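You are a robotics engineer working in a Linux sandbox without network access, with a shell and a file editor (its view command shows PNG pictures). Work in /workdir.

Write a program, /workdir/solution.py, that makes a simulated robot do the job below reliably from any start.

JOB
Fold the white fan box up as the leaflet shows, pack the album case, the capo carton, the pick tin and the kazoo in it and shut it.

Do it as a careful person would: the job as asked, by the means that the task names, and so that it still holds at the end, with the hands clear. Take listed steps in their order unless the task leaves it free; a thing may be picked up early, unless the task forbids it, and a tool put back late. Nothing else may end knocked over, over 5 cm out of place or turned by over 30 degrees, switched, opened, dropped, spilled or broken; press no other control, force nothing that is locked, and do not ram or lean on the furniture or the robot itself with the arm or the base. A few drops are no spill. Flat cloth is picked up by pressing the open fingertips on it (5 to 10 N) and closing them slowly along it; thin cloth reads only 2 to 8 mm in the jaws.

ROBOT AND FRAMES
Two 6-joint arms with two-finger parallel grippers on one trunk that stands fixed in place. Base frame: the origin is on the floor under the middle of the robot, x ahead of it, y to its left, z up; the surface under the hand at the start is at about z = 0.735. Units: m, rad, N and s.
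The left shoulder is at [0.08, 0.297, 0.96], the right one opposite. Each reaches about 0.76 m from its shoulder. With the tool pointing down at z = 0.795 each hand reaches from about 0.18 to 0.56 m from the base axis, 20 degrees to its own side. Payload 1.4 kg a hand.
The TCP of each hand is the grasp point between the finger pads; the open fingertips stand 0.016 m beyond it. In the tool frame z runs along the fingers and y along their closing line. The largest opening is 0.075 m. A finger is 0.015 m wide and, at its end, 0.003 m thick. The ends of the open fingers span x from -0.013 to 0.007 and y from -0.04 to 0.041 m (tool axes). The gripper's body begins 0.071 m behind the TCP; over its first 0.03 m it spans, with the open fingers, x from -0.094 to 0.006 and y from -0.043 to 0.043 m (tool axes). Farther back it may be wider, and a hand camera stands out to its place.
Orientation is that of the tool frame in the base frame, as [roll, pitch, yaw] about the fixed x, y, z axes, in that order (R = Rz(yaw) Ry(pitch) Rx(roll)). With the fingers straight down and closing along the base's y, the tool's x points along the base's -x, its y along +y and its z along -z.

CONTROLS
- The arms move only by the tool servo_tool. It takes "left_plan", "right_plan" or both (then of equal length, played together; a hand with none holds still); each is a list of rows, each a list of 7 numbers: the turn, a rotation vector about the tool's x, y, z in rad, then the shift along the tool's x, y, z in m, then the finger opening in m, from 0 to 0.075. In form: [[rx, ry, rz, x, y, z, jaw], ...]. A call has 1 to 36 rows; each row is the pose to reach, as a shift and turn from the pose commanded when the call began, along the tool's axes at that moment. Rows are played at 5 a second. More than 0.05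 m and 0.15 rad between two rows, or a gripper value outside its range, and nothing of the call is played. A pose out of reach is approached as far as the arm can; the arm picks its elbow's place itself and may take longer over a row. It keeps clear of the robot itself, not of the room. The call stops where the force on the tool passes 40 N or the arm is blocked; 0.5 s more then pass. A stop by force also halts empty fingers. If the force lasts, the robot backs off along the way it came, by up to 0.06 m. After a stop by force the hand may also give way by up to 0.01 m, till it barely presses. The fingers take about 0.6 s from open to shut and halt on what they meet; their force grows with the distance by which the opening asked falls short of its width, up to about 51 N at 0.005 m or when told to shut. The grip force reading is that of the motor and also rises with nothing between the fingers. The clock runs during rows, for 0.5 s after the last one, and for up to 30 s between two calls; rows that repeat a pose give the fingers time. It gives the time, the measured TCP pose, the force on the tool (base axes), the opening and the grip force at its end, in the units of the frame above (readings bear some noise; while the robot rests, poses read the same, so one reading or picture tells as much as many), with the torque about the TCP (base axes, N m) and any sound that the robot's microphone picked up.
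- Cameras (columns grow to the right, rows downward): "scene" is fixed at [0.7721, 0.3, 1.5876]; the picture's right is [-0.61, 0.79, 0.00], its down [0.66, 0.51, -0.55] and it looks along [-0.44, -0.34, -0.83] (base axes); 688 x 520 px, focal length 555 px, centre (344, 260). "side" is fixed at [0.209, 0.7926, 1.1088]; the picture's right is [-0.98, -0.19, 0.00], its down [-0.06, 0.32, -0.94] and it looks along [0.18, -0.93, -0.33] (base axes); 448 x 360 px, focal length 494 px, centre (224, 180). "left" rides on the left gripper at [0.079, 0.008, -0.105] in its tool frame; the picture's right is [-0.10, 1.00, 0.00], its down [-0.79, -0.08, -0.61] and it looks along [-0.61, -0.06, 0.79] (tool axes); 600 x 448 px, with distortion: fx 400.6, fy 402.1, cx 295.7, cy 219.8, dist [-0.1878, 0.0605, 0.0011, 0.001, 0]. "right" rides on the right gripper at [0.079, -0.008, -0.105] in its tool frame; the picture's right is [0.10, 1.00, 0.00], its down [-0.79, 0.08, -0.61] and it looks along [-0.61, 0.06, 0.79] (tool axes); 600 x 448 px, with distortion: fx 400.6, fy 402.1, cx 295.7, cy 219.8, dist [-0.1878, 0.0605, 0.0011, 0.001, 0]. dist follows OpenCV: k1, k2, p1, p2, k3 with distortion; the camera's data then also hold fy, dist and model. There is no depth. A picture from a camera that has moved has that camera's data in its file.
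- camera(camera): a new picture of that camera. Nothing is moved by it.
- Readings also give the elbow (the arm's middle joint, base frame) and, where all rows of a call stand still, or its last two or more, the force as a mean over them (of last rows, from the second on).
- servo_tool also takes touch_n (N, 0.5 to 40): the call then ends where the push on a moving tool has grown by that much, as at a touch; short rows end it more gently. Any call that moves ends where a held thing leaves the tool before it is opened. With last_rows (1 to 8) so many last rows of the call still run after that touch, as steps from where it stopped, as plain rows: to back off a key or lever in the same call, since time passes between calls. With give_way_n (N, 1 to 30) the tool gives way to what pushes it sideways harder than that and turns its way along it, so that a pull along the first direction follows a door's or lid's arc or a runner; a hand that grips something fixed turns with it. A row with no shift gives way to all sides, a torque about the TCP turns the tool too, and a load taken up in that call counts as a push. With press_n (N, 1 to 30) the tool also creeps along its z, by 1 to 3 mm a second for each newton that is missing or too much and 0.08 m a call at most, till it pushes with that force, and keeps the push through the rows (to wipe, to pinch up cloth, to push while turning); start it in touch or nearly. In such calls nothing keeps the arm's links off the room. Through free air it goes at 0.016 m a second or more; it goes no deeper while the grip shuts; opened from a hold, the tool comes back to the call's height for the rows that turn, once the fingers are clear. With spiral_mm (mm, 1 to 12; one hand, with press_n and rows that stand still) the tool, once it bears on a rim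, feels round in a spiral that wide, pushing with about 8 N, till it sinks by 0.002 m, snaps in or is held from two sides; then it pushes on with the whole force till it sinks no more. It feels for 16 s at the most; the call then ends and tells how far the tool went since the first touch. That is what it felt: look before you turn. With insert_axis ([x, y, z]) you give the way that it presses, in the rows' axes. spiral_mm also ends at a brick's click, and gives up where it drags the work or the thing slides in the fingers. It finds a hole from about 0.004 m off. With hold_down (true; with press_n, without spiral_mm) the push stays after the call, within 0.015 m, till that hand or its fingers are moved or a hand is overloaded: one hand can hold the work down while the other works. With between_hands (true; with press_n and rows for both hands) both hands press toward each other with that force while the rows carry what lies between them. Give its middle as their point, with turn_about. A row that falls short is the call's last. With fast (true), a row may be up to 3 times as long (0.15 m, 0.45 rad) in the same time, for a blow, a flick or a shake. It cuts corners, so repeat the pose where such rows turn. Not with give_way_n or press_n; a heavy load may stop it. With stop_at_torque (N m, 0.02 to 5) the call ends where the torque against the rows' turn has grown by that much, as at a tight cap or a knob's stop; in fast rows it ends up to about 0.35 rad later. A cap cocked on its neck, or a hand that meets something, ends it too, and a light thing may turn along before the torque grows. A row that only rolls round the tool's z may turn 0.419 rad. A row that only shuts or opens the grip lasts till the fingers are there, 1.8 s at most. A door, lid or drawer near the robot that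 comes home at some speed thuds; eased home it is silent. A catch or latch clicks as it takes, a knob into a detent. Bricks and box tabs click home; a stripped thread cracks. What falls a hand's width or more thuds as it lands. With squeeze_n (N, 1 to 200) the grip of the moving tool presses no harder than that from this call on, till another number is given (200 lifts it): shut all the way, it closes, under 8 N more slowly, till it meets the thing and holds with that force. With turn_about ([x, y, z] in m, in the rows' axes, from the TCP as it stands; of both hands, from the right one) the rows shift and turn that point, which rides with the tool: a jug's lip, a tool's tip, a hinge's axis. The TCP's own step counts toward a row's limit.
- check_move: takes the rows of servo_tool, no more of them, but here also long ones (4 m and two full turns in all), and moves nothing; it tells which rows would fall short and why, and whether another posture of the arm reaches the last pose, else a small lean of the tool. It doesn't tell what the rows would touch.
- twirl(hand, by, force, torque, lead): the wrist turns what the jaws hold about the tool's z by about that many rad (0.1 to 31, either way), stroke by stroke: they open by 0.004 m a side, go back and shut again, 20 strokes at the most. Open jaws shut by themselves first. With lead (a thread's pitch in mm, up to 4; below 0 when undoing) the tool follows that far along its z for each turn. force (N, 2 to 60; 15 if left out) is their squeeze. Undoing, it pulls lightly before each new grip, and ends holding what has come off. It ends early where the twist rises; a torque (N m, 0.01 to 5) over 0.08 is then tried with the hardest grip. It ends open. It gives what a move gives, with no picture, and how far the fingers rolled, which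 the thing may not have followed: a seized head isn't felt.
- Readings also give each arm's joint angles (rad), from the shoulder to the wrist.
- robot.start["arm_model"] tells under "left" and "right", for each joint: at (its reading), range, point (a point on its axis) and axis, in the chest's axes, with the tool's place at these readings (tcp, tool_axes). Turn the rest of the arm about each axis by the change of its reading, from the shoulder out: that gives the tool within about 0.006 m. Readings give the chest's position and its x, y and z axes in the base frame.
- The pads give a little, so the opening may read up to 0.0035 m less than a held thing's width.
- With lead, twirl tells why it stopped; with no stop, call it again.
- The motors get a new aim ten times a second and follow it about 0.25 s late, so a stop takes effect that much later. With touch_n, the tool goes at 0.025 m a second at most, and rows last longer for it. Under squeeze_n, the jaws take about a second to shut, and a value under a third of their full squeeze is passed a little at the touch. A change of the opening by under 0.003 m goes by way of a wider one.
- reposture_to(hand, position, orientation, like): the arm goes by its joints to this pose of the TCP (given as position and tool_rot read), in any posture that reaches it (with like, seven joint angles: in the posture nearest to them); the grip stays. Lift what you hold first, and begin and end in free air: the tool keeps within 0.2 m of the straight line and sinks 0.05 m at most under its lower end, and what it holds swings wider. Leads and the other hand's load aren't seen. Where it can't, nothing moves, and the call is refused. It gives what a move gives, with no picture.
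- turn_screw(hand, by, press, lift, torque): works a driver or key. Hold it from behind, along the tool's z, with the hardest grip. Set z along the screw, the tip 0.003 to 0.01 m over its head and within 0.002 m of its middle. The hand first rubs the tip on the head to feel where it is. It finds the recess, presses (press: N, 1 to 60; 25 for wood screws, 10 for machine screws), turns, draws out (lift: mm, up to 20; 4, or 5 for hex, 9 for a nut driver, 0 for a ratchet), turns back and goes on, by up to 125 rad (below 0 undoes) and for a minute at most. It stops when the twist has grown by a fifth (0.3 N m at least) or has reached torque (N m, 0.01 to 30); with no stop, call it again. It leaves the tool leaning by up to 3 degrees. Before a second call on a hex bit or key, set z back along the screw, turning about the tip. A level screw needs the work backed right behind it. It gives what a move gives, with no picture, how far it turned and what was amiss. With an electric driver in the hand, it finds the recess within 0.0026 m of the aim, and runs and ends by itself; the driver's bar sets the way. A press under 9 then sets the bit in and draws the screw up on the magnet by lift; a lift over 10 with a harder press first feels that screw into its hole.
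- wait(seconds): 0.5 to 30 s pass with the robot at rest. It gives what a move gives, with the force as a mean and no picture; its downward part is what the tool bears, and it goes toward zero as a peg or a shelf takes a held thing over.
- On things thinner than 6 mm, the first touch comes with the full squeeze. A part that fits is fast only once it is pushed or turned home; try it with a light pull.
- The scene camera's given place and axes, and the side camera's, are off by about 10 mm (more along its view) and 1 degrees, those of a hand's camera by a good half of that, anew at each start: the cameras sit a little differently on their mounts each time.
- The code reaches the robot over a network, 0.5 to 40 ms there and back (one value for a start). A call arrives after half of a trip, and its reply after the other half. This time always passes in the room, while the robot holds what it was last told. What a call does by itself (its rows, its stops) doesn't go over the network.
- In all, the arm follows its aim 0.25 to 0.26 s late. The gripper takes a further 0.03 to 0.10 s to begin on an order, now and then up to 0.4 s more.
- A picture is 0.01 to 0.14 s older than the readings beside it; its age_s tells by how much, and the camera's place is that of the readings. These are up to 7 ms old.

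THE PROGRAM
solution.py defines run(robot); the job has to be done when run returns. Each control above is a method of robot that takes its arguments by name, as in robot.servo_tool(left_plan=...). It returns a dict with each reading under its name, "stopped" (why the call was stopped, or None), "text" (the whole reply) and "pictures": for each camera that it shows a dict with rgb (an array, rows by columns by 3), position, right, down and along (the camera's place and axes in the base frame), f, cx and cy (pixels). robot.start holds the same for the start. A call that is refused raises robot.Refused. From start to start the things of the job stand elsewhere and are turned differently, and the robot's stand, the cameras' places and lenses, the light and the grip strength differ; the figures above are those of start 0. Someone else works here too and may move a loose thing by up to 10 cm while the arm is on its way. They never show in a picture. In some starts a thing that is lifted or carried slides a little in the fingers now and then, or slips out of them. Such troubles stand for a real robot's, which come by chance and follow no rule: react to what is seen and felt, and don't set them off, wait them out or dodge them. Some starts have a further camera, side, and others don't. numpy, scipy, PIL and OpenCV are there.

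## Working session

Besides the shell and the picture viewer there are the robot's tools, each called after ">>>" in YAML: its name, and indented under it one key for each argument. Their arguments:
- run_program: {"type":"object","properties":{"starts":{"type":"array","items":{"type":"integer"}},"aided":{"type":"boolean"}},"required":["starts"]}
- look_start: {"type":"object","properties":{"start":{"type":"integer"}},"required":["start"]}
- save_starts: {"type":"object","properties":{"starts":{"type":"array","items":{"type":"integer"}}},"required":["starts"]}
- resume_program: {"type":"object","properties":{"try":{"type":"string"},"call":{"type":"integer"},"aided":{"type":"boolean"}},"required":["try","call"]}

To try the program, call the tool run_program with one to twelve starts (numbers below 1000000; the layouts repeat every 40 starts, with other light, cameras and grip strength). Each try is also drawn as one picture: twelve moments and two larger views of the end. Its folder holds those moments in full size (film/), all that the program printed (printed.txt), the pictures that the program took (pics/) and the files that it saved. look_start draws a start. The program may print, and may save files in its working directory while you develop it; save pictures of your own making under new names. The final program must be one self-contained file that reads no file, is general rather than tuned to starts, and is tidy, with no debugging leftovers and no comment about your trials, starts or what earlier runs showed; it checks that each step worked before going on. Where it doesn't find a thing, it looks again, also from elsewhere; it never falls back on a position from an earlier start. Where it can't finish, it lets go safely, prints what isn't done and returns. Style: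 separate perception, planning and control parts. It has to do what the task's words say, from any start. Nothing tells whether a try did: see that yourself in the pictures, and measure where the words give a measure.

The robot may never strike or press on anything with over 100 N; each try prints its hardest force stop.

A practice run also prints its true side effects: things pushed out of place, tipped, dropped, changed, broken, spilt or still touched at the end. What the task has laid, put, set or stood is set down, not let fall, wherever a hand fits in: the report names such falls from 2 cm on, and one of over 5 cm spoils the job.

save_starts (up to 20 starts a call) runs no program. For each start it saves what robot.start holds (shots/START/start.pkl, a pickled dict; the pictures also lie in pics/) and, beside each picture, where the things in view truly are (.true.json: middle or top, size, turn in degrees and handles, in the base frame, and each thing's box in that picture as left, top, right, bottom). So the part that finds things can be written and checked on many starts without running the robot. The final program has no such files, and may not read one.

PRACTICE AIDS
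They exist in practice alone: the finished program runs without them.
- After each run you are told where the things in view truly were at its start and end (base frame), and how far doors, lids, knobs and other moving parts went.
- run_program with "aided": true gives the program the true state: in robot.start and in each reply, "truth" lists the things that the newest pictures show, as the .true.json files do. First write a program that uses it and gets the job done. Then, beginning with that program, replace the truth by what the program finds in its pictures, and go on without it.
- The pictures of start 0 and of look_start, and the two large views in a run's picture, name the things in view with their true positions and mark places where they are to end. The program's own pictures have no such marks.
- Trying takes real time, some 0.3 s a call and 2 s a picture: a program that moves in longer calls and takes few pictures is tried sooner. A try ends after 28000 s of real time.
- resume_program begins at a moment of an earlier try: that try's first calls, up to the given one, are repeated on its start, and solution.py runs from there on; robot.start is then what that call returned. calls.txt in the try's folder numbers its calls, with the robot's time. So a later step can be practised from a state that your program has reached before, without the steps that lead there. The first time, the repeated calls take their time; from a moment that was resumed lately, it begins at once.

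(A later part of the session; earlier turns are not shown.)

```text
truly, at the end (base frame, m): white fan box middle [0.351, -0.121, 0.736], turned -179.0 degrees; album case middle [0.362, -0.158, 0.748], turned -86.0 degrees; white fan box inside top [0.351, -0.122, 0.738], turned -179.0 degrees; capo carton middle [0.323, -0.091, 0.749], turned 1.0 degrees; pick tin middle [0.305, -0.154, 0.747], turned -88.0 degrees; kazoo middle [0.407, -0.118, 0.75], turned -89.0 degrees; white fan box right back ear middle [0.29, -0.2, 0.763], turned to 89.5 degrees (shut 90.0, open 0.0); white fan box back wall middle [0.352, -0.203, 0.763], turned to 87.6 degrees (shut 90.0, open 0.0); white fan box left back ear middle [0.415, -0.198, 0.763], turned to 89.5 degrees (shut 90.0, open 0.0); white fan box lid middle [0.351, -0.128, 0.79], turned to 92.1 degrees (shut 90.0, open 0.0); white fan box right lid wing middle [0.263, -0.126, 0.77], turned to 88.0 degrees (shut 90.0, open 0.0); white fan box right side middle [0.259, -0.122, 0.763], turned to 89.5 degrees (shut 90.0, open 0.0); white fan box left lid wing middle [0.438, -0.123, 0.77], turned to 88.6 degrees (shut 90.0, open 0.0); white fan box left side middle [0.442, -0.119, 0.763], turned to 89.5 degrees (shut 90.0, open 0.0); white fan box wall top middle [0.349, -0.042, 0.79], turned to 80.7 degrees (shut 90.0, open 0.0); white fan box lid flap middle [0.349, -0.05, 0.768], turned to 87.6 degrees (shut 90.0, open 0.0)
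truly, parts that move: white fan box front wall turns from 90 (shut) to 0 (open) degrees: -0 at the start, -0.4 to 90.5 on the way, 89.5 at the end; white fan box right front ear turns from 90 (shut) to 0 (open) degrees: -0 at the start, -0 to 143.7 on the way, 89.7 at the end; white fan box wall top turns from 90 (shut) to 0 (open) degrees: -0 at the start, -0.1 to 99.3 on the way, 80.7 at the end; white fan box right side turns from 90 (shut) to 0 (open) degrees: 0 at the start, 0 to 129.3 on the way, 89.5 at the end; white fan box inner wall turns from 90 (shut) to 0 (open) degrees: -0 at the start, -0.1 to 101.2 on the way, 98.4 at the end; white fan box left front ear turns from 90 (shut) to 0 (open) degrees: -0 at the start, -0.2 to 141.2 on the way, 89.6 at the end; white fan box left side turns from 90 (shut) to 0 (open) degrees: 0 at the start, 0 to 132 on the way, 89.5 at the end; white fan box right back ear turns from 90 (shut) to 0 (open) degrees: 0 at the start, -0.4 to 138.3 on the way, 89.5 at the end

start 28: the program ran to its end; ended at 1276 s after 536 calls; force stops 0; side effects: fan box lid is still touched; fan box flap is still touched; picture: runs/101_start28/film.png
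truly, at the start (base frame, m): white fan box middle [0.494, -0.272, 0.736], turned 157.0 degrees; album case middle [0.455, 0.081, 0.754], turned -86.0 degrees; white fan box inside top [0.493, -0.273, 0.738], turned 157.0 degrees; capo carton middle [0.53, 0.087, 0.755], turned -83.0 degrees; pick tin middle [0.377, 0.074, 0.753], turned -90.0 degrees; kazoo middle [0.6, 0.093, 0.756], turned -89.0 degrees; white fan box right side middle [0.385, -0.225, 0.736], turned to 0.0 degrees (shut 90.0, open 0.0); white fan box right back ear middle [0.343, -0.324, 0.736], turned to 0.0 degrees (shut 90.0, open 0.0); white fan box right front ear middle [0.428, -0.126, 0.736], turned to -0.0 degrees (shut 90.0, open 0.0); white fan box back wall middle [0.451, -0.371, 0.736], turned to -0.0 degrees (shut 90.0, open 0.0); white fan box right lid wing middle [0.31, -0.426, 0.736], turned to 0.0 degrees (shut 90.0, open 0.0); white fan box front wall middle [0.537, -0.172, 0.736], turned to -0.0 degrees (shut 90.0, open 0.0); white fan box wall top middle [0.549, -0.145, 0.736], turned to -0.0 degrees (shut 90.0, open 0.0); white fan box lid middle [0.41, -0.466, 0.736], turned to 0.0 degrees (shut 90.0, open 0.0); white fan box inner wall middle [0.56, -0.118, 0.736], turned to -0.0 degrees (shut 90.0, open 0.0); white fan box left side middle [0.602, -0.319, 0.736], turned to 0.0 degrees (shut 90.0, open 0.0)
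truly, at the end (base frame, m): white fan box middle [0.457, -0.047, 0.736], turned -178.0 degrees; album case middle [0.464, -0.086, 0.748], turned -89.0 degrees; white fan box inside top [0.457, -0.048, 0.738], turned -178.0 degrees; capo carton middle [0.427, -0.014, 0.749], turned 0.0 degrees; pick tin middle [0.41, -0.082, 0.747], turned -90.0 degrees; kazoo middle [0.51, -0.046, 0.75], turned -94.0 degrees; white fan box back wall middle [0.46, -0.128, 0.763], turned to 90.4 degrees (shut 90.0, open 0.0); white fan box lid middle [0.459, -0.111, 0.864], turned to 12.3 degrees (shut 90.0, open 0.0); white fan box right back ear middle [0.397, -0.126, 0.764], turned to 90.0 degrees (shut 90.0, open 0.0); white fan box left back ear middle [0.522, -0.123, 0.764], turned to 90.0 degrees (shut 90.0, open 0.0); white fan box wall top middle [0.455, 0.032, 0.79], turned to 82.9 degrees (shut 90.0, open 0.0); white fan box lid flap middle [0.458, -0.072, 0.937], turned to 82.6 degrees (shut 90.0, open 0.0); white fan box left lid wing middle [0.55, -0.088, 0.863], turned to 76.2 degrees (shut 90.0, open 0.0); white fan box inner wall middle [0.455, 0.028, 0.764], turned to 96.3 degrees (shut 90.0, open 0.0); white fan box right lid wing middle [0.371, -0.093, 0.863], turned to 87.6 degrees (shut 90.0, open 0.0); white fan box front wall middle [0.455, 0.035, 0.763], turned to 89.5 degrees (shut 90.0, open 0.0)
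truly, parts that move: white fan box right side turns from 90 (shut) to 0 (open) degrees: 0 at the start, 0 to 129.4 on the way, 88.9 at the end; white fan box right back ear turns from 90 (shut) to 0 (open) degrees: 0 at the start, -1.4 to 136.9 on the way, 90 at the end; white fan box right front ear turns from 90 (shut) to 0 (open) degrees: -0 at the start, -0 to 143.6 on the way, 89.6 at the end; white fan box back wall turns from 90 (shut) to 0 (open) degrees: -0 at the start, -0.5 to 90.5 on the way, 90.4 at the end; white fan box right lid wing turns from 90 (shut) to 0 (open) degrees: 0 at the start, 0 to 148 on the way, 87.6 at the end; white fan box front wall turns from 90 (shut) to 0 (open) degrees: -0 at the start, -0.5 to 90.5 on the way, 89.5 at the end; white fan box wall top turns from 90 (shut) to 0 (open) degrees: -0 at the start, -0.2 to 100.1 on the way, 82.9 at the end; white fan box lid turns from 90 (shut) to 0 (open) degrees: 0 at the start, -0.9 to 40.3 on the way, 12.3 at the end
EXC Unfinished("the step with the lid didn't succeed") ['step:75', 'insist:38']

start 30: the program ran to its end; ended at 204 s after 80 calls; force stops 0; side effects: none; picture: runs/101_start30/film.png
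truly, at the start (base frame, m): white fan box middle [0.28, -0.201, 0.736], turned -171.0 degrees; album case middle [0.306, 0.17, 0.754], turned -91.0 degrees; white fan box inside top [0.281, -0.202, 0.738], turned -171.0 degrees; capo carton middle [0.382, 0.17, 0.755], turned -88.0 degrees; pick tin middle [0.228, 0.17, 0.753], turned -94.0 degrees; kazoo middle [0.452, 0.17, 0.756], turned -94.0 degrees; white fan box front wall middle [0.264, -0.093, 0.736], turned to -0.0 degrees (shut 90.0, open 0.0); white fan box left front ear middle [0.381, -0.077, 0.736], turned to -0.0 degrees (shut 90.0, open 0.0); white fan box wall top middle [0.26, -0.064, 0.736], turned to -0.0 degrees (shut 90.0, open 0.0); white fan box inner wall middle [0.255, -0.035, 0.736], turned to 0.0 degrees (shut 90.0, open 0.0); white fan box left side middle [0.397, -0.183, 0.736], turned to 0.0 degrees (shut 90.0, open 0.0); white fan box right front ear middle [0.148, -0.112, 0.736], turned to -0.0 degrees (shut 90.0, open 0.0); goods board middle [0.34, 0.17, 0.739], turned -90.0 degrees; white fan box right side middle [0.164, -0.218, 0.736], turned to 0.0 degrees (shut 90.0, open 0.0); white fan box back wall middle [0.297, -0.308, 0.736], turned to -0.0 degrees (shut 90.0, open 0.0); white fan box left back ear middle [0.413, -0.289, 0.736], turned to 0.0 degrees (shut 90.0, open 0.0)
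truly, at the end (base frame, m): white fan box middle [0.28, -0.201, 0.736], turned -171.0 degrees; album case middle [0.306, 0.17, 0.754], turned -91.0 degrees; white fan box inside top [0.281, -0.202, 0.738], turned -171.0 degrees; capo carton middle [0.382, 0.17, 0.755], turned -88.0 degrees; pick tin middle [0.228, 0.17, 0.753], turned -94.0 degrees; kazoo middle [0.452, 0.17, 0.756], turned -94.0 degrees; white fan box lid middle [0.312, -0.409, 0.736], turned to 0.0 degrees (shut 90.0, open 0.0); white fan box right front ear middle [0.148, -0.112, 0.736], turned to -0.0 degrees (shut 90.0, open 0.0); white fan box right lid wing middle [0.206, -0.429, 0.736], turned to 0.0 degrees (shut 90.0, open 0.0); white fan box back wall middle [0.297, -0.308, 0.736], turned to -0.0 degrees (shut 90.0, open 0.0); white fan box right back ear middle [0.18, -0.324, 0.736], turned to 0.0 degrees (shut 90.0, open 0.0); white fan box lid flap middle [0.327, -0.507, 0.736], turned to 0.0 degrees (shut 90.0, open 0.0); white fan box inner wall middle [0.255, -0.035, 0.736], turned to 0.0 degrees (shut 90.0, open 0.0); white fan box left lid wing middle [0.419, -0.397, 0.736], turned to 0.0 degrees (shut 90.0, open 0.0); white fan box wall top middle [0.26, -0.064, 0.736], turned to -0.0 degrees (shut 90.0, open 0.0); white fan box left back ear middle [0.413, -0.289, 0.736], turned to 0.0 degrees (shut 90.0, open 0.0)
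truly, parts that move: white fan box front wall turns from 90 (shut) to 0 (open) degrees: -0 at the start, -0 to -0 on the way, -0 at the end; white fan box left front ear turns from 90 (shut) to 0 (open) degrees: -0 at the start, -0 to -0 on the way, -0 at the end; white fan box wall top turns from 90 (shut) to 0 (open) degrees: -0 at the start, -0 to -0 on the way, -0 at the end; white fan box inner wall turns from 90 (shut) to 0 (open) degrees: 0 at the start, 0 to 0 on the way, 0 at the end; white fan box left side turns from 90 (shut) to 0 (open) degrees: 0 at the start, 0 to 0 on the way, 0 at the end; white fan box right front ear turns from 90 (shut) to 0 (open) degrees: -0 at the start, -0 to -0 on the way, -0 at the end; white fan box right side turns from 90 (shut) to 0 (open) degrees: 0 at the start, 0 to 0 on the way, 0 at the end; white fan box back wall turns from 90 (shut) to 0 (open) degrees: -0 at the start, -0 to -0 on the way, -0 at the end
EXC Unfinished("the blank can't be measured") ['survey:182']

start 39: the program ran to its end; ended at 1191 s after 495 calls; force stops 1, the hardest at 40 N; side effects: none; picture: runs/101_start39/film.png
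truly, at the start (base frame, m): white fan box middle [0.321, -0.197, 0.736], turned -180.0 degrees; album case middle [0.306, 0.17, 0.754], turned -91.0 degrees; white fan box inside top [0.321, -0.198, 0.738], turned -180.0 degrees; capo carton middle [0.382, 0.17, 0.755], turned -88.0 degrees; pick tin middle [0.228, 0.17, 0.753], turned -95.0 degrees; kazoo middle [0.452, 0.17, 0.756], turned -94.0 degrees; goods board middle [0.34, 0.17, 0.739], turned -90.0 degrees; white fan box front wall middle [0.321, -0.088, 0.736], turned to -0.0 degrees (shut 90.0, open 0.0); white fan box right front ear middle [0.203, -0.089, 0.736], turned to -0.0 degrees (shut 90.0, open 0.0); white fan box wall top middle [0.321, -0.058, 0.736], turned to -0.0 degrees (shut 90.0, open 0.0); white fan box inner wall middle [0.321, -0.029, 0.736], turned to -0.0 degrees (shut 90.0, open 0.0); white fan box right side middle [0.203, -0.197, 0.736], turned to 0.0 degrees (shut 90.0, open 0.0); white fan box left front ear middle [0.439, -0.089, 0.736], turned to -0.0 degrees (shut 90.0, open 0.0); white fan box left side middle [0.439, -0.196, 0.736], turned to 0.0 degrees (shut 90.0, open 0.0); white fan box right back ear middle [0.204, -0.305, 0.736], turned to 0.0 degrees (shut 90.0, open 0.0); white fan box back wall middle [0.322, -0.305, 0.736], turned to -0.0 degrees (shut 90.0, open 0.0)
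truly, at the end (base frame, m): white fan box middle [0.413, -0.159, 0.736], turned 178.0 degrees; album case middle [0.428, -0.201, 0.748], turned -92.0 degrees; white fan box inside top [0.413, -0.161, 0.738], turned 178.0 degrees; capo carton middle [0.362, -0.127, 0.775], turned -2.0 degrees; pick tin middle [0.219, 0.175, 0.753], turned -94.0 degrees; kazoo middle [0.452, 0.17, 0.756], turned -94.0 degrees; white fan box lid flap middle [0.403, -0.401, 0.88], turned to 67.2 degrees (shut 90.0, open 0.0); white fan box right lid wing middle [0.317, -0.332, 0.832], turned to 86.5 degrees (shut 90.0, open 0.0); white fan box lid middle [0.405, -0.345, 0.813], turned to -0.8 degrees (shut 90.0, open 0.0); goods board middle [0.34, 0.17, 0.739], turned -90.0 degrees; white fan box left lid wing middle [0.493, -0.339, 0.832], turned to 89.2 degrees (shut 90.0, open 0.0); white fan box right back ear middle [0.347, -0.237, 0.764], turned to 84.4 degrees (shut 90.0, open 0.0); white fan box wall top middle [0.416, -0.08, 0.79], turned to 82.0 degrees (shut 90.0, open 0.0); white fan box back wall middle [0.408, -0.262, 0.752], turned to 36.8 degrees (shut 90.0, open 0.0); white fan box front wall middle [0.416, -0.077, 0.763], turned to 89.5 degrees (shut 90.0, open 0.0); white fan box inner wall middle [0.416, -0.084, 0.764], turned to 97.2 degrees (shut 90.0, open 0.0)
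truly, parts that move: white fan box front wall turns from 90 (shut) to 0 (open) degrees: -0 at the start, -0.3 to 90.5 on the way, 89.5 at the end; white fan box right front ear turns from 90 (shut) to 0 (open) degrees: -0 at the start, -0 to 140.3 on the way, 89.6 at the end; white fan box wall top turns from 90 (shut) to 0 (open) degrees: -0 at the start, -0.2 to 107.3 on the way, 82 at the end; white fan box inner wall turns from 90 (shut) to 0 (open) degrees: -0 at the start, -0 to 108.1 on the way, 97.2 at the end; white fan box right side turns from 90 (shut) to 0 (open) degrees: 0 at the start, 0 to 130.7 on the way, 88.8 at the end; white fan box left front ear turns from 90 (shut) to 0 (open) degrees: -0 at the start, -0 to 144 on the way, 89.6 at the end; white fan box left side turns from 90 (shut) to 0 (open) degrees: 0 at the start, 0 to 132.3 on the way, 88.8 at the end; white fan box right back ear turns from 90 (shut) to 0 (open) degrees: 0 at the start, -0.2 to 141.5 on the way, 84.4 at the end

start 19: the program ran to its end; ended at 1136 s after 464 calls; force stops 1, the hardest at 40 N; side effects: none; picture: runs/101_start19/film.png
truly, at the start (base frame, m): white fan box middle [0.471, -0.325, 0.736], turned 173.0 degrees; album case middle [0.509, 0.096, 0.754], turned -98.0 degrees; white fan box inside top [0.471, -0.327, 0.738], turned 173.0 degrees; capo carton middle [0.585, 0.087, 0.755], turned -95.0 degrees; pick tin middle [0.432, 0.106, 0.753], turned -102.0 degrees; kazoo middle [0.654, 0.078, 0.756], turned -101.0 degrees; white fan box right front ear middle [0.366, -0.205, 0.736], turned to -0.0 degrees (shut 90.0, open 0.0); white fan box right side middle [0.354, -0.311, 0.736], turned to -0.0 degrees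 (shut 90.0, open 0.0); white fan box wall top middle [0.487, -0.188, 0.736], turned to -0.0 degrees (shut 90.0, open 0.0); white fan box front wall middle [0.483, -0.217, 0.736], turned to -0.0 degrees (shut 90.0, open 0.0); white fan box inner wall middle [0.49, -0.158, 0.736], turned to 0.0 degrees (shut 90.0, open 0.0); white fan box right back ear middle [0.342, -0.418, 0.736], turned to 0.0 degrees (shut 90.0, open 0.0); goods board middle [0.543, 0.092, 0.739], turned -97.0 degrees; white fan box back wall middle [0.459, -0.432, 0.736], turned to -0.0 degrees (shut 90.0, open 0.0); white fan box left front ear middle [0.601, -0.231, 0.736], turned to -0.0 degrees (shut 90.0, open 0.0); white fan box left side middle [0.588, -0.338, 0.736], turned to -0.0 degrees (shut 90.0, open 0.0)
truly, at the end (base frame, m): white fan box middle [0.397, -0.122, 0.736], turned -167.0 degrees; album case middle [0.421, -0.154, 0.748], turned -77.0 degrees; white fan box inside top [0.398, -0.124, 0.738], turned -167.0 degrees; capo carton middle [0.365, -0.097, 0.749], turned 11.0 degrees; pick tin middle [0.363, -0.166, 0.747], turned -78.0 degrees; kazoo middle [0.458, -0.11, 0.75], turned -82.0 degrees; white fan box right back ear middle [0.354, -0.213, 0.763], turned to 89.5 degrees (shut 90.0, open 0.0); white fan box back wall middle [0.416, -0.203, 0.763], turned to 87.6 degrees (shut 90.0, open 0.0); white fan box right lid wing middle [0.313, -0.146, 0.769], turned to 88.3 degrees (shut 90.0, open 0.0); white fan box right side middle [0.308, -0.143, 0.763], turned to 89.5 degrees (shut 90.0, open 0.0); white fan box lid middle [0.399, -0.129, 0.789], turned to 92.7 degrees (shut 90.0, open 0.0); white fan box left back ear middle [0.476, -0.185, 0.763], turned to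 89.5 degrees (shut 90.0, open 0.0); white fan box right front ear middle [0.319, -0.06, 0.763], turned to 89.6 degrees (shut 90.0, open 0.0); white fan box wall top middle [0.38, -0.046, 0.79], turned to 81.4 degrees (shut 90.0, open 0.0); white fan box left lid wing middle [0.483, -0.106, 0.769], turned to 90.7 degrees (shut 90.0, open 0.0); white fan box lid flap middle [0.382, -0.054, 0.767], turned to 87.1 degrees (shut 90.0, open 0.0)
truly, parts that move: white fan box right front ear turns from 90 (shut) to 0 (open) degrees: -0 at the start, -0 to 138.7 on the way, 89.6 at the end; white fan box right side turns from 90 (shut) to 0 (open) degrees: -0 at the start, -0.4 to 130.3 on the way, 89.5 at the end; white fan box wall top turns from 90 (shut) to 0 (open) degrees: -0 at the start, -0.1 to 107.1 on the way, 81.4 at the end; white fan box front wall turns from 90 (shut) to 0 (open) degrees: -0 at the start, -1.2 to 90.5 on the way, 89.5 at the end; white fan box inner wall turns from 90 (shut) to 0 (open) degrees: 0 at the start, -0.1 to 102.6 on the way, 97.8 at the end; white fan box right back ear turns from 90 (shut) to 0 (open) degrees: 0 at the start, 0 to 139.2 on the way, 89.5 at the end; white fan box back wall turns from 90 (shut) to 0 (open) degrees: -0 at the start, -1 to 90.5 on the way, 87.6 at the end; white fan box left front ear turns from 90 (shut) to 0 (open) degrees: -0 at the start, -0 to 139.7 on the way, 89.6 at the end
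```

```bash
cd /workdir; for d in runs/101_start*; do echo "== $d $(grep -c interrupted $d/trace.txt) $(grep -E '^[a-z].* @' $d/trace.txt | tail -2 | tr '\n' ' ') $(grep -E 'DONE|EXC|impatient' $d/trace.txt | cut -c1-200)"; done
```

```text
== runs/101_start12 4 back wall @208 t520 end @ 254  impatient
== runs/101_start15 0 end @ 76  EXC Unfinished("the blank can't be measured") ['survey:182']
== runs/101_start19 2 lid @440 t1079 end @ 464  DONE
== runs/101_start26 5 pick tin @426 t1030 end @ 474  impatient
== runs/101_start27 0 lid @399 t991 end @ 423  DONE
== runs/101_start28 4 lid @464 t1125 end @ 536  EXC Unfinished("the step with the lid didn't succeed") ['step:75', 'insist:38']
== runs/101_start30 0 end @ 80  EXC Unfinished("the blank can't be measured") ['survey:182']
== runs/101_start35 3 back wall @213 t536 end @ 253  impatient
== runs/101_start38 4 lid @422 t1036 end @ 498  EXC Unfinished("the step with the lid didn't succeed") ['step:75', 'insist:38']
== runs/101_start39 6 pick tin @447 t1100 end @ 495  impatient
```

```bash
cd /workdir; head -12 runs/101_start15/trace.txt | cut -c1-150; head -20 runs/101_start15/calls.txt | cut -c1-120 | awk '{printf "%s %s %s; ",$1,$4,$5}'; echo; head -8 runs/101_start30/trace.txt | cut -c1-150; for s in 12 35; do awk '/^back wall/{f=1} f' runs/101_start$s/trace.txt | cut -c1-170; done
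```

```text
 [3] sc box [ 301 -237    2] e[14.8 10.5  0.3] 
 [5] r box [ 289 -243    2] e[3.1 4.8 0.3] 
 [7] r box [ 282 -245    2] e[-3.6  3.  -0.4] 
  [19] ['work:42'] left hand out of reach, approached as far as the arm can: row 14 (row 14: the arm would meet the robot's body; short by 0.005 m and
 [22] sc box [ 301 -237    2] e[14.8 10.8  0.3] 
 [24] r box [ 289 -243    2] e[3.  4.9 0.3] 
  [38] ['work:42'] left hand out of reach, approached as far as the arm can: row 14 (row 14: the arm would meet the robot's body; short by 0.006 m and
 [41] sc box [ 301 -237    2] e[14.7 10.7  0.3] 
 [43] r box [ 289 -243    2] e[3.  4.8 0.3] 
 [45] r box [ 283 -245    2] e[-3.4  3.1 -0.3] 
  [57] ['work:42'] left hand out of reach, approached as far as the arm can: row 14 (row 14: the arm would meet the robot's body; short by 0.004 m and
 [60] sc box [ 301 -237    2] e[14.6 10.6  0.3] 
1 reposture_to ; 2 reposture_to ; 3 camera ; 4 servo_tool ; 5 camera ; 6 servo_tool ; 7 camera ; 8 servo_tool ; 9 camera ; 10 servo_tool ; 11 camera ; 12 servo_tool ; 13 camera ; 14 servo_tool ; 15 servo_tool ; 16 camera ; 17 servo_tool ; 18 camera ; 19 servo_tool ; 20 reposture_to ; 
 [3] sc box [ 274 -214    9] e[ -6.4 -13.1   0.1] 
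 [5] r LOST box [ 274 -214    9] e[ -6.4 -13.1   0.1] 
 [8] r box [ 276 -204    9] e[-4.2 -2.6 -0.1] 
 [17] l LOST box [ 278 -203    9] e[-2.4 -1.5 -0.2] 
  [20] ['work:42'] left hand out of reach, approached as far as the arm can: row 13 (row 13: the arm would meet the robot's body; short by 0.018 m and
 [23] sc box [ 273 -214    9] e[ -6.6 -13.4   0.1] 
 [25] r LOST box [ 273 -214    9] e[ -6.6 -13.4   0.1] 
 [28] r box [ 276 -204    9] e[-4.2 -3.  -0.1] 
back wall @208 t520
 [214] l+r box [ 371 -194    0] e[  2.3 -11.3  -3. ] WT=82/81 IW=98/98 nfe=90/90
   Tilter-l(f-1 l18) Presser-r(y31 14 33)
  [217] ['tilt_tray:258'] stopped in row 24 (left hand): the arm was blocked (hand on something outside); the commanded pose is now the measured one
  interrupted: stopped in row 24 (left hand): the arm was blocked (hand on 
 [222] sc+l+r box [ 373 -195    1] e[  3.9 -12.8  -2.5] BW=22/22 fbe=87/87
   Tilter-l(f-1 l18) Presser-r(y29 15 25)
 [231] sc+l box [ 373 -194    0] e[  4.2 -12.1  -2.6] T=22/22 BW=0/0
  [233] ['tilt_tray:258'] stopped in row 16 (left hand): the arm was blocked (hand on something outside); the commanded pose is now the measured one
  interrupted: stopped in row 16 (left hand): the arm was blocked (hand on 
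 [238] sc+l+r box [ 373 -195    0] e[  4.4 -12.6  -2.5] T=0/0 BW=27/27
 [247] sc+l box [ 374 -195    0] e[  4.4 -12.8  -2.7] T=26/26 BW=0/0
  [249] ['tilt_tray:258'] stopped in row 16 (left hand): the arm was blocked (hand on something outside); the commanded pose is now the measured one
  interrupted: stopped in row 16 (left hand): the arm was blocked (hand on 
impatient
end @ 254
back wall @213 t536
 [219] l+r box [ 448 -123   -1] e[-4.4  8.4  0.9] WT=82/81 IW=98/98 nfe=90/90
   Tilter-l(f-1 l18) Presser-r(y31 14 33)
 [227] sc+r box [ 441 -136    6] e[-0.1  5.5  1.2] 
  [234] ['tilt_tray:258'] stopped in row 24 (left hand): the arm was blocked (hand on something outside); the commanded pose is now the measured one
  interrupted: stopped in row 24 (left hand): the arm was blocked (hand on 
   Tilter-l(f-1 l18) Presser-r(y5 14 33)
impatient
end @ 253
```

```bash
cd /workdir; python dev/lc.py 101_start12 208 233 | cut -c1-260; python dev/lc.py 101_start35 213 253 | grep -v 'get_ready\|insist' | cut -c1-260; python dev/lc.py 097_start7 210 222 | grep -v 'get_ready\|insist' | cut -c1-260
```

```text
209 tilt_tray:247 t523  L tip[-7. 82. 90.] aim[-7. 80. 89.] F[-0. -1. -0.] w30.1 g0 R tip[-93. -35.  94.] aim[-94. -34.  94.] F[ 0. -1. -1.] w44.7 g0 | [ 369. -183.    3.] e [  3. -12.  -3.]  
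210 tilt_tray:247 t526  R tip[  -2. -108.   98.] aim[  -2. -107.   99.] F[-1.  1. -0.] w1.4 g0 | [ 369. -183.    3.] e [  3. -12.  -3.]  
211 tilt_tray:247 t526  | [ 369. -183.    3.] e [  3. -12.  -3.]  
212 tilt_tray:247 t530  L tip[ -5. 110.  94.] aim[ -4. 109.  95.] F[ 2. -1.  0.] w2.1 g0 R tip[  -1. -108.   99.] aim[  -2. -107.   99.] F[-2. -1.  1.] w1.4 g0 | [ 369. -183.    3.] e [  3. -12.  -3.]  
215 tilt_tray:249 t533  L tip[ -5. 108.  96.] aim[ -4. 107.  97.] F[ 1. -1. -0.] w2.1 g0 R tip[  -9. -110.    5.] aim[  -2. -107.    6.] F[-2. -1. 13.] w0.9 g0 | [ 369. -183.    3.] e [  2. -11.  -3.]  
216 tilt_tray:257 t536  L tip[-6. 83. 32.] aim[-4. 87. 30.] F[-2.  6.  2.] w1.9 g0 R tip[  -9. -109.    5.] aim[  -2. -107.    6.] F[ 0. -1. 14.] w1.0 g0 | [ 369. -183.    3.] e [  2. -11.  -3.]  
217 tilt_tray:258 t542  L tip[   1. -106.  175.] aim[ -4. -96. 166.] F[-1. -0.  1.] w2.1 g0 R tip[  -8. -107.    8.] aim[  -2. -107.    6.] F[ 0. -1.  1.] w1.3 g0 | [ 368. -183.    3.] e [  3. -11.  -3.] nbe=89 T=82 stopped in row 24 (left hand): the arm was b
218 insist:30 t546  L tip[-17. -66. 236.] aim[-15. -70. 247.] F[-0.  0. -1.] w27.1 g0 R tip[  -8. -107.    8.] aim[  -8. -107.    8.] F[ 1. -1.  1.] w1.3 g0 | [ 369. -182.    3.] e [  3. -12.  -3.] nbe=82 T=24 
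219 insist:30 t550  R tip[ -19. -132.   88.] aim[ -19. -134.   88.] F[-1.  1. -1.] w26.0 g0 | [ 369. -182.    3.] e [  2. -12.  -3.] BW=22 T=0 
223 tilt_tray:247 t554  L tip[-19. -66. 239.] aim[-17. -70. 247.] F[-0.  0. -0.] w27.1 g0 R tip[ -21. -131.   88.] aim[ -22. -133.   88.] F[1. 1. 0.] w26.0 g0 | [ 369. -182.    3.] e [  4. -13.  -2.]  
224 tilt_tray:247 t555  R tip[  -2. -159.  154.] aim[  -1. -160.  153.] F[-1. -0.  0.] w2.0 g0 | [ 369. -182.    3.] e [  4. -13.  -2.]  
225 tilt_tray:247 t556  L tip[-20. -66. 239.] aim[-17. -70. 247.] F[ 1. -2.  0.] w27.1 g0 | [ 369. -182.    3.] e [  4. -13.  -2.]  
226 tilt_tray:247 t559  L tip[-35.  86. 156.] aim[-34.  86. 158.] F[ 0. -1. -1.] w2.2 g0 R tip[  -1. -159.  154.] aim[  -1. -160.  153.] F[ 0. -0.  0.] w2.0 g0 | [ 369. -182.    3.] e [  4. -13.  -2.]  
229 tilt_tray:249 t562  L tip[-34.  85. 157.] aim[-33.  85. 159.] F[-0. -1. -1.] w2.2 g0 R tip[  -9. -161.    5.] aim[  -1. -160.    5.] F[-3. -1. 18.] w1.6 g0 | [ 369. -182.    3.] e [  4. -13.  -2.] BW=0 T=22 
232 tilt_tray:257 t566  L tip[-36.  57.  96.] aim[-34.  64.  89.] F[-2.  8.  5.] w2.0 g0 R tip[  -9. -161.    5.] aim[  -1. -161.    5.] F[-1. -2. 16.] w1.6 g0 | [ 369. -182.    3.] e [  4. -12.  -3.] nfe=91 T=24 
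233 tilt_tray:258 t570  L tip[ -31. -107.  177.] aim[-34. -96. 166.] F[ 1. -1.  1.] w2.1 g0 R tip[  -8. -160.    7.] aim[  -1. -161.    5.] F[ 1. -1.  2.] w2.0 g0 | [ 368. -183.    3.] e [  5. -12.  -3.] nbe=89 BW=-2 L=2 T=83 stopped in row 16 (left hand): the
214 tilt_tray:247 t539  L tip[-14.  78.  90.] aim[-13.  79.  91.] F[ 0. -1. -0.] w30.1 g0 R tip[-98. -36.  95.] aim[-98. -37.  94.] F[-0. -0.  2.] w45.4 g0 | [ 452. -131.   -2.] e [-6.  9.  1.]  
215 tilt_tray:247 t542  R tip[  -3. -107.   98.] aim[  -2. -107.   99.] F[-2.  0. -0.] w2.7 g0 | [ 452. -131.   -2.] e [-6.  9.  1.]  
216 tilt_tray:247 t542  | [ 452. -131.   -2.] e [-6.  9.  1.]  
217 tilt_tray:247 t545  L tip[-35. 109.  93.] aim[-34. 109.  95.] F[ 1. -2. -2.] w2.0 g0 | [ 452. -131.   -2.] e [-6.  9.  1.]  
220 tilt_tray:249 t547  L tip[-38. 109.  93.] aim[-37. 109.  95.] F[ 2. -0.  0.] w2.0 g0 R tip[ -10. -110.    5.] aim[  -2. -107.    6.] F[-1. -2. 18.] w2.2 g0 | [ 452. -131.   -2.] e [-4.  8.  1.]  
221 tilt_tray:257 t551  L tip[-36.  83.  30.] aim[-34.  87.  30.] F[-2.  6.  1.] w1.8 g0 | [ 452. -131.   -2.] e [-4.  8.  1.]  
222 tilt_tray:258 t556  L tip[-53.  48.  67.] aim[-34. -96. 166.] F[-4. 22.  9.] w0.4 g0 R tip[  -7. -124.    4.] aim[  -2. -107.    6.] F[-2. -7. 20.] w2.5 g0 | [ 442. -144.    3.] e [ 6. 21. -4.] nfe=91 FW=90 T=13 
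223 tilt_tray:259 t567  L tip[-56.  44.  67.] aim[-34. -96. 166.] F[-3. 23.  8.] w0.5 g0 R tip[  -6. -126.    4.] aim[  -2. -107.    6.] F[-3. -7. 21.] w2.5 g0 | [ 440. -146.    5.] e [ 8. 23. -6.]  
224 tilt_tray:260 t570  L tip[-34.  44. 174.] aim[-34.  44. 174.] F[ 2. -2. -1.] w2.0 g0 R tip[  -6. -126.    5.] aim[  -2. -107.    6.] F[-2. -7. 19.] w2.5 g0 | [ 440. -146.    5.] e [ 8. 23. -6.] BW=2 T=0 
225 tilt_tray:261 t572  R tip[  -3. -189.   78.] aim[  -2. -187.   79.] F[-2.  0. -2.] w2.7 g0 | [ 441. -142.    5.] e [ 7. 19. -6.]  
228 tilt_tray:247 t575  L tip[-20.  61. 174.] aim[-20.  61. 174.] F[ 1. -0. -1.] w2.0 g0 R tip[   0. -108.  100.] aim[  -2. -107.   99.] F[-1.  1.  1.] w2.7 g0 | [ 441. -142.    5.] e [-0.  6.  1.]  
229 tilt_tray:247 t577  L tip[-34. 111.  93.] aim[-34. 109.  95.] F[ 1. -1. -1.] w2.0 g0 R tip[   0. -108.  101.] aim[  -2. -107.   99.] F[-1.  0. -1.] w2.7 g0 | [ 441. -142.    5.] e [-0.  6.  1.]  
232 tilt_tray:249 t580  L tip[-32. 111.  94.] aim[-33. 109.  95.] F[ 1. -1. -0.] w2.0 g0 R tip[ -11. -109.    4.] aim[  -2. -107.    6.] F[-0. -2. 17.] w2.3 g0 | [ 440. -142.    5.] e [0. 6. 1.]  
233 tilt_tray:257 t583  L tip[-35.  83.  37.] aim[-34.  86.  36.] F[-2.  6.  1.] w1.8 g0 | [ 440. -142.    5.] e [0. 6. 1.]  
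234 tilt_tray:258 t589  L tip[-64.  78.  39.] aim[-34. -96. 166.] F[-0.  1. -0.] w2.0 g0 R tip[  -7. -123.    6.] aim[  -2. -107.    6.] F[ 1. -1.  2.] w2.7 g0 | [ 430. -158.   12.] e [10. 22. -6.]  stopped in row 24 (left hand): the arm was blocked (hand on s
240 tilt_tray:247 t600  L tip[-39.  94. 129.] aim[-46. 106. 128.] F[-0.  0.  0.] w26.8 g0 R tip[ -26. -126.   87.] aim[ -27. -129.   88.] F[-0.  0.  0.] w27.5 g0 | [ 430. -161.   13.] e [1. 7. 1.]  
241 tilt_tray:247 t602  R tip[  -1. -109.   96.] aim[   0. -109.   98.] F[-2.  1.  0.] w1.3 g0 | [ 430. -161.   13.] e [1. 7. 1.]  
242 tilt_tray:247 t603  L tip[-38.  95. 128.] aim[-46. 106. 128.] F[ 1. -1.  0.] w26.8 g0 | [ 430. -161.   13.] e [1. 7. 1.]  
243 tilt_tray:247 t607  L tip[ -4. 110.  93.] aim[ -4. 109.  95.] F[ 1. -1. -0.] w2.0 g0 | [ 430. -161.   13.] e [1. 7. 1.]  
246 tilt_tray:249 t609  L tip[ -5. 109.  93.] aim[ -5. 108.  95.] F[ 1. -2.  0.] w2.0 g0 R tip[  -5. -109.    3.] aim[   0. -109.    5.] F[-0. -2. 15.] w0.7 g0 | [ 430. -161.   13.] e [1. 7. 1.]  
247 tilt_tray:257 t613  L tip[-3. 83. 35.] aim[-4. 87. 33.] F[-0.  7.  2.] w1.6 g0 | [ 430. -161.   13.] e [1. 7. 1.]  
248 tilt_tray:258 t618  L tip[ 2. 61. 46.] aim[ -4. -96. 166.] F[-1. 26.  7.] w0.2 g0 R tip[  -4. -123.    2.] aim[   0. -109.    5.] F[-2. -7. 21.] w0.9 g0 | [ 438. -175.   11.] e [-7. 21.  3.] BW=0 T=5 
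249 tilt_tray:259 t629  L tip[ 1. 59. 47.] aim[ -4. -96. 166.] F[ 1. 20.  5.] w0.5 g0 R tip[  -3. -125.    3.] aim[   0. -109.    5.] F[-2. -6. 18.] w0.9 g0 | [ 438. -177.   12.] e [-7. 23.  2.]  
250 tilt_tray:260 t632  L tip[ -4.  45. 172.] aim[ -4.  44. 174.] F[ 1. -1.  1.] w2.0 g0 | [ 438. -177.   12.] e [-7. 23.  2.] BW=3 T=0 
251 tilt_tray:261 t634  R tip[  -1. -187.   76.] aim[   0. -189.   78.] F[-3.  2.  0.] w1.3 g0 | [ 438. -171.   12.] e [-7. 17.  2.]  
211 tilt_tray:237 t540  L tip[18. 78. 90.] aim[17. 78. 91.] F[ 1. -0.  0.] w30.2 g0 R tip[  -0. -108.   98.] aim[  -2. -107.   99.] F[-1.  1. -1.] w2.4 g0 | [ 416. -116.   11.] e [-22.  -5.  -0.]  
212 tilt_tray:237 t544  L tip[ -6. 110.  91.] aim[ -4. 109.  95.] F[ 2. -1. -0.] w2.2 g0 | [ 416. -116.   11.] e [-22.  -5.  -0.]  
215 tilt_tray:239 t546  L tip[ -9. 111.  90.] aim[ -8. 110.  94.] F[ 1. -1. -1.] w2.2 g0 R tip[ -10. -110.    2.] aim[  -2. -107.    6.] F[-0. -0. 15.] w2.0 g0 | [ 416. -116.   11.] e [-22.  -5.  -0.]  
216 tilt_tray:247 t550  L tip[-3. 84. 31.] aim[-4. 87. 30.] F[-0.  7.  2.] w2.0 g0 | [ 416. -116.   11.] e [-22.  -5.  -0.] nfe=91 FW=90 
217 tilt_tray:248 t556  L tip[ 0. 77. 47.] aim[ -4. -96. 166.] F[-1.  1.  0.] w2.2 g0 R tip[  -8. -122.    5.] aim[  -2. -107.    6.] F[-1. -1.  2.] w2.4 g0 | [ 424. -131.    8.] e [-30.  10.   3.] BW=2 stopped in row 24 (left hand): the arm was blocked (hand 
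```

```bash
cd /workdir; cat src/b_arm.py src/h_ways.py
```

```text
from a_geometry import *
# ======================================================================================================================
# Model of the arms
# ======================================================================================================================

HANDS = ("left", "right")
SIDE = {"left": 1.0, "right": -1.0}
OTHER = {"left": "right", "right": "left"}
ARM_BASE = {hand: np.array([60.0, 300.0 * SIDE[hand], 960.0]) for hand in HANDS}
SHOULDER, UPPER_ARM, FOREARM, FOREARM_OFFSET, WRIST = 20.0, 264.0, 245.0, 60.0, 73.7
TOOL_OFFSET = np.array([44.0, 0.0, 166.8])
JOINT_LOW = np.array([-2.583, -1.536, 0.035, -1.536, 0.035, -2.059])
JOINT_HIGH = np.array([3.019, 2.059, 3.054, 1.536, 3.107, 2.059])
WIDEST = 75.0
TIP_Z = 16.0
FINGER_SECTIONS = np.array([(16, -8, 3), (-11, -27, 7.6), (-37, -48, 19), (-55, -85, 24)])   # z, least x, thickness

BORNE_MASSES = np.triu(np.ones((6, 6)))[:, 1:] * [1.3, 0.9, 0.45, 0.4, 0.55]  # kg of each link that each joint bears
JOINT_FLEX = np.radians([0.02, 0.02, 0.14, 0.14, 0.14, 0.14]) / 1000      # rad for each N mm that the readings miss
JOINT_GIVE = JOINT_FLEX + 1e-3 / np.array([80, 80, 80, 12, 12, 10])       # rad for each N mm in all

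# Blocks that hold the arm's bodies: link, lower corner, upper corner.
ARM_BLOCKS = (
    ("tool", (-94, -50, -100), (6, 50, -71)), ("tool", (-78, -34, -145), (-10, 34, -100)),
    ("tool", (70, -22, -130), (100, 22, -100)), ("roll", (-30, -30, -30), (30, 30, 30)),
    ("wrist", (-75, -30, 40), (-30, 30, 105)), ("wrist", (-30, -35, -30), (30, 35, 40)),
    ("forearm", (-90, -33, 0), (-30, 33, 245)), ("upper arm", (-35, -40, -30), (35, 40, 300)))
MOUNTING_PLATE = ((-120, -456, 793), (175, 456, 858))
LEFT_TURRET = ((0, 238, 858), (100, 362, 1075))


class Posture:
    """An arm at given joint angles, or at each of an array of them: its links, its joints' places and their axes."""

    def __init__(self, hand, joints):
        self.hand, self.joints = hand, joints
        side = SIDE[hand]
        turret = poses_about(2, -side * joints[..., 0], ARM_BASE[hand])
        upper_arm = turret @ poses_about(1, joints[..., 1], SHOULDER * X)
        forearm = upper_arm @ poses_about(1, joints[..., 2], UPPER_ARM * Z)
        wrist = forearm @ poses_about(1, joints[..., 3], FOREARM * Z - FOREARM_OFFSET * X)
        roll = wrist @ poses_about(0, -side * (joints[..., 4] - np.pi / 2), WRIST * Z)
        self.tool = roll @ poses_about(2, -side * joints[..., 5]) @ pose(position=TOOL_OFFSET)
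        self.links = {"upper arm": upper_arm, "forearm": forearm, "wrist": wrist, "roll": roll, "tool": self.tool}
        chain = ((turret, 2, -side), (upper_arm, 1, 1), (forearm, 1, 1), (wrist, 1, 1), (roll, 0, -side), (roll, 2, -side))
        self.places = np.stack([frame[..., :3, 3] for frame, _, _ in chain], -2)
        self.axes = np.stack([sign * frame[..., :3, axis] for frame, axis, sign in chain], -2)

    def tool_motions(self):
        """Speed and spin of the TCP, a row for each joint."""
        return np.concatenate([np.cross(self.axes, self.tool[..., None, :3, 3] - self.places), self.axes], -1)

    def torques(self, wrench):
        """What the joints bear when the tool pushes with this force and moment about the TCP."""
        return (self.tool_motions() @ wrench[..., None])[..., 0]

    def weight_torques(self):
        """The torque of the arm's own weight on each joint, in N m."""
        places = self.places
        hand = places[..., 4:5, :] + self.tool[..., None, :3, 2] * [[20], [80]]
        centres = np.concatenate([(places[..., 1:4, :] + places[..., 2:5, :]) / 2, hand], -2)
        levers = BORNE_MASSES @ centres - BORNE_MASSES.sum(1)[:, None] * places
        return 9.81e-3 * (self.axes[..., 1] * levers[..., 0] - self.axes[..., 0] * levers[..., 1])

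    def friction_band(self):
        """How far each joint stays behind its command."""
        return np.radians([0.26, 0.17, 0.55, 0.35, 0.42, 0.46] + np.abs(self.weight_torques()) * [0, 0.08, 0, 0, 0, 0])


def joints_for(hand, tool):
    """Joint angles for a tool pose, or for an array of them. Beyond the arm's reach the elbow passes its limit."""
    side, axes = SIDE[hand], tool[..., :3, :3]
    centre = tool[..., :3, 3] - axes @ TOOL_OFFSET - ARM_BASE[hand]
    heading = np.arctan2(centre[..., 1], centre[..., 0])
    axes = poses_about(2, -heading)[..., :3, :3] @ axes
    pitch = np.arctan2(axes[..., 0, 2], axes[..., 2, 2]) % (2 * np.pi)
    swing = np.arcsin(np.clip(axes[..., 1, 2], -1, 1))
    roll = np.arctan2(axes[..., 1, 0], axes[..., 1, 1])
    out = np.hypot(centre[..., 0], centre[..., 1]) - SHOULDER - WRIST * np.sin(pitch)
    up = centre[..., 2] - WRIST * np.cos(pitch)
    forearm = np.hypot(FOREARM, FOREARM_OFFSET)
    cosine = (out ** 2 + up ** 2 - UPPER_ARM ** 2 - forearm ** 2) / (2 * UPPER_ARM * forearm)
    bend = np.arccos(np.clip(cosine, -1, 1))
    lift = np.arctan2(out, up) - np.arctan2(forearm * np.sin(bend), UPPER_ARM + forearm * np.cos(bend))
    elbow = bend + np.arctan2(FOREARM_OFFSET, FOREARM) - np.maximum(0, cosine - 1)
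    return np.stack([-side * heading, lift, elbow, pitch - lift - elbow, np.pi / 2 + side * swing, -side * roll], -1)


def reach_margin(joints):
    """About how many mm the tool can go on before a joint comes to its limit or the arm is stretched."""
    bend = joints[..., 2] - np.arctan2(FOREARM_OFFSET, FOREARM)
    limits = np.minimum(joints - JOINT_LOW, JOINT_HIGH - joints).min(-1)
    return np.minimum(200 * (limits - 0.03), np.where(bend > 0, 64 * bend ** 2, 129 * bend) - 4)


def nearest_reachable(hand, joints):
    """Joint angles within their ranges that leave the fingertips in place as far as that can be done."""
    low, high = np.maximum(JOINT_LOW, [-4, -4, 0.33, -4, -4, -4]) + 0.01, JOINT_HIGH - 0.01
    wanted = Posture(hand, joints).tool
    for _ in range(5):
        free = (joints > low) & (joints < high)
        if free.all():
            break
        posture = Posture(hand, np.clip(joints, low, high))
        tip = apply(posture.tool, TIP_Z * Z)
        slopes = np.hstack([np.cross(posture.axes, tip - posture.places), 40 * posture.axes]) * free[:, None]
        miss = np.r_[apply(wanted, TIP_Z * Z) - tip, 40 * rotation_vector(wanted[:3, :3] @ posture.tool[:3, :3].T)]
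        joints = posture.joints + np.linalg.lstsq(slopes.T, miss, rcond=None)[0]
    return np.clip(joints, low, high)


def finger_points(opening, sign, heights=FINGER_SECTIONS[:, 0]):
    """Corners of one finger, a blade that widens from its tip, in the tool frame."""
    backs, thicknesses = (np.interp(-heights, -FINGER_SECTIONS[:, 0], FINGER_SECTIONS[:, k]) for k in (1, 2))
    return np.array([(x, sign * (opening / 2 + y), z) for z, back, thickness in zip(heights, backs, thicknesses)
                     for x in (6, back) for y in (0, thickness)], float)


def hand_blocks(opening):
    """Blocks that hold a gripper from the roots of its fingers on, in the tool frame."""
    roots = ((-94, -opening / 2 - 27, -90), (-22, opening / 2 + 27, -54))
    return [roots] + [(low, high) for link, low, high in ARM_BLOCKS if link == "tool"]


def block_points(low, high, spacing):
    """Points on the edges of a block."""
    points = grid(*(np.linspace(a, b, 2 + int((b - a) / spacing)) for a, b in zip(low, high)))
    return points[(np.isclose(points, low) | np.isclose(points, high)).sum(1) > 1]


BLOCK_POINTS = [block_points(low, high, 40) for _, low, high in ARM_BLOCKS]


def arm_distance(first, second):
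    """The gap between two arms, for a pair of postures or for each of an array of pairs."""
    gaps = []
    for one, other in ((first, second), (second, first)):
        cloud = np.concatenate([apply(one.links[block[0]], points) for block, points in zip(ARM_BLOCKS, BLOCK_POINTS)], -2)
        gaps += [block_distance(within(other.links[link], cloud), low, high).min(-1) for link, low, high in ARM_BLOCKS]
    return np.min(gaps, 0)


HAND_CLOUD = np.vstack([*BLOCK_POINTS[:3], grid([-4], (-40, 40), (TIP_Z, -30))])


def body_distance(tools):
    """The gap from a hand to the plate that the arms stand on and to their turrets."""
    points = apply(tools, HAND_CLOUD)
    points[..., 1] = np.abs(points[..., 1])
    return np.minimum(block_distance(points, *MOUNTING_PLATE), block_distance(points, *LEFT_TURRET)).min(-1)
from c_box import *
from b_arm import *
# ======================================================================================================================
# Planning: paths of a hand
# ======================================================================================================================

DOWN = np.diag([-1.0, 1.0, -1.0])
SHUT = 2.0


@dataclass
class Way:
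    """A point of a hand's path. What is left out stays as it was at the point before."""
    tool: np.ndarray = None
    pushes: list = None       # pairs of a force and the point of the tool that exerts it
    jaw: float = None
    rows: int = 0             # 0: as many as the stride needs
    stride: float = 30.0
    gliding: bool = False     # the opening changes row by row, not at once

    def wrench(self, tool):
        """Force and moment about the TCP."""
        return sum((np.r_[force, cross(tool[:3, :3] @ point, force)] for force, point in self.pushes), np.zeros(6))


def turned_wrench(frames, wrenches):
    axes = np.swapaxes(frames[..., :3, :3], -1, -2)
    return np.concatenate([wrenches[..., :3] @ axes, wrenches[..., 3:] @ axes], -1)


def path_rows(ways, tool, wrench, jaw):
    """The pose, wrench and opening of each row of a path that begins in the given state."""
    rows = []
    for way in ways:
        next_tool = tool if way.tool is None else way.tool
        next_wrench = wrench if way.pushes is None else way.wrench(next_tool)
        next_jaw = jaw if way.jaw is None else way.jaw
        distance, angle = separation(tool, next_tool)
        count = way.rows or int(np.ceil(max(distance / way.stride, angle / 6, length((next_wrench - wrench)[:3]) / 4, 1)))
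        for share in np.arange(1, count + 1) / count:
            rows.append((between(tool, next_tool, share), wrench + share * (next_wrench - wrench),
                         jaw + share * (next_jaw - jaw) if way.gliding else next_jaw))
        tool, wrench, jaw = next_tool, next_wrench, next_jaw
    return rows


def path_points(ways):
    """The poses, wrenches and openings at the points of a path, as arrays."""
    rows = path_rows([replace(way, rows=1) for way in ways], ways[0].tool, np.zeros(6), SHUT)
    return [np.array(values) for values in zip(*rows)]


def pointing(yaw=0.0, lean_x=0.0, lean_y=0.0):
    """Tool axes with the fingers down but leaning toward x and y. At yaw 0 the camera is on the side of -x."""
    return rotation(np.radians([lean_y, -lean_x, 0])) @ turn(Z, yaw) @ DOWN


def placed(axes, contact, point):
    """The tool pose with these axes whose contact point lies at the point."""
    return pose(axes, np.asarray(point, float) - axes @ contact)


def raised(way, height, **options):
    return Way(shifted(way.tool, height * Z), **options)


@dataclass
class Stance:
    """A hand that works in the upright x-z plane of a frame, with its closing line in that plane.

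    facing is the side, along the frame's y, to which the fingers widen; the camera is on the other one.
    lean points the fingers toward that side, out of the plane; a tilt points them toward x, within it.
    """
    hand: str
    frame: np.ndarray
    facing: int
    lean: float = 0.0

    def tip(self, offset=0.0):
        """The point of the fingertips that comes down first, this far from their middle toward x."""
        return np.array([np.interp(self.lean, [-3, 3], [-8, 6]), -self.facing * offset, TIP_Z])

    def way(self, x, z, tilt, contact, force=None, **options):
        axes = turn(Y, -tilt) @ turn(Z, 90 * self.facing) @ DOWN @ turn(Y, -self.lean)
        if force is not None:
            options["pushes"] = [self.push(*force, contact)]
        return Way(self.frame @ placed(axes, contact, (x, 0, z)), **options)

    def push(self, x, z, contact):
        return self.frame[:3, :3] @ [x, 0, z], contact

    def locate(self, tool, contact):
        """x and z of a point of the tool."""
        return apply(inverse(self.frame) @ tool, contact)[::2]


def crease_frame(name, along, folds):
    """The frame on a panel's crease, with x into the unfolded panel, in the box frame. along is its u or v."""
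    panel = PANELS[name]
    origin = np.where(np.equal(panel.outward, 0), along, panel.crease)
    parent = panel_frames(np.eye(4), folds).get(panel.parent, np.eye(4))
    return parent @ pose(turn(Z, angle_of(*panel.outward)), (*origin, 0))


def lengthwise(hand, u, lean):
    """A stance whose x is the box's v, with the camera toward the near side."""
    return Stance(hand, pose(turn(Z, 90), (u, 0, 0)), -1, lean)


def polar(radius, degrees):
    return radius * np.array([cos(degrees), sin(degrees)])
```

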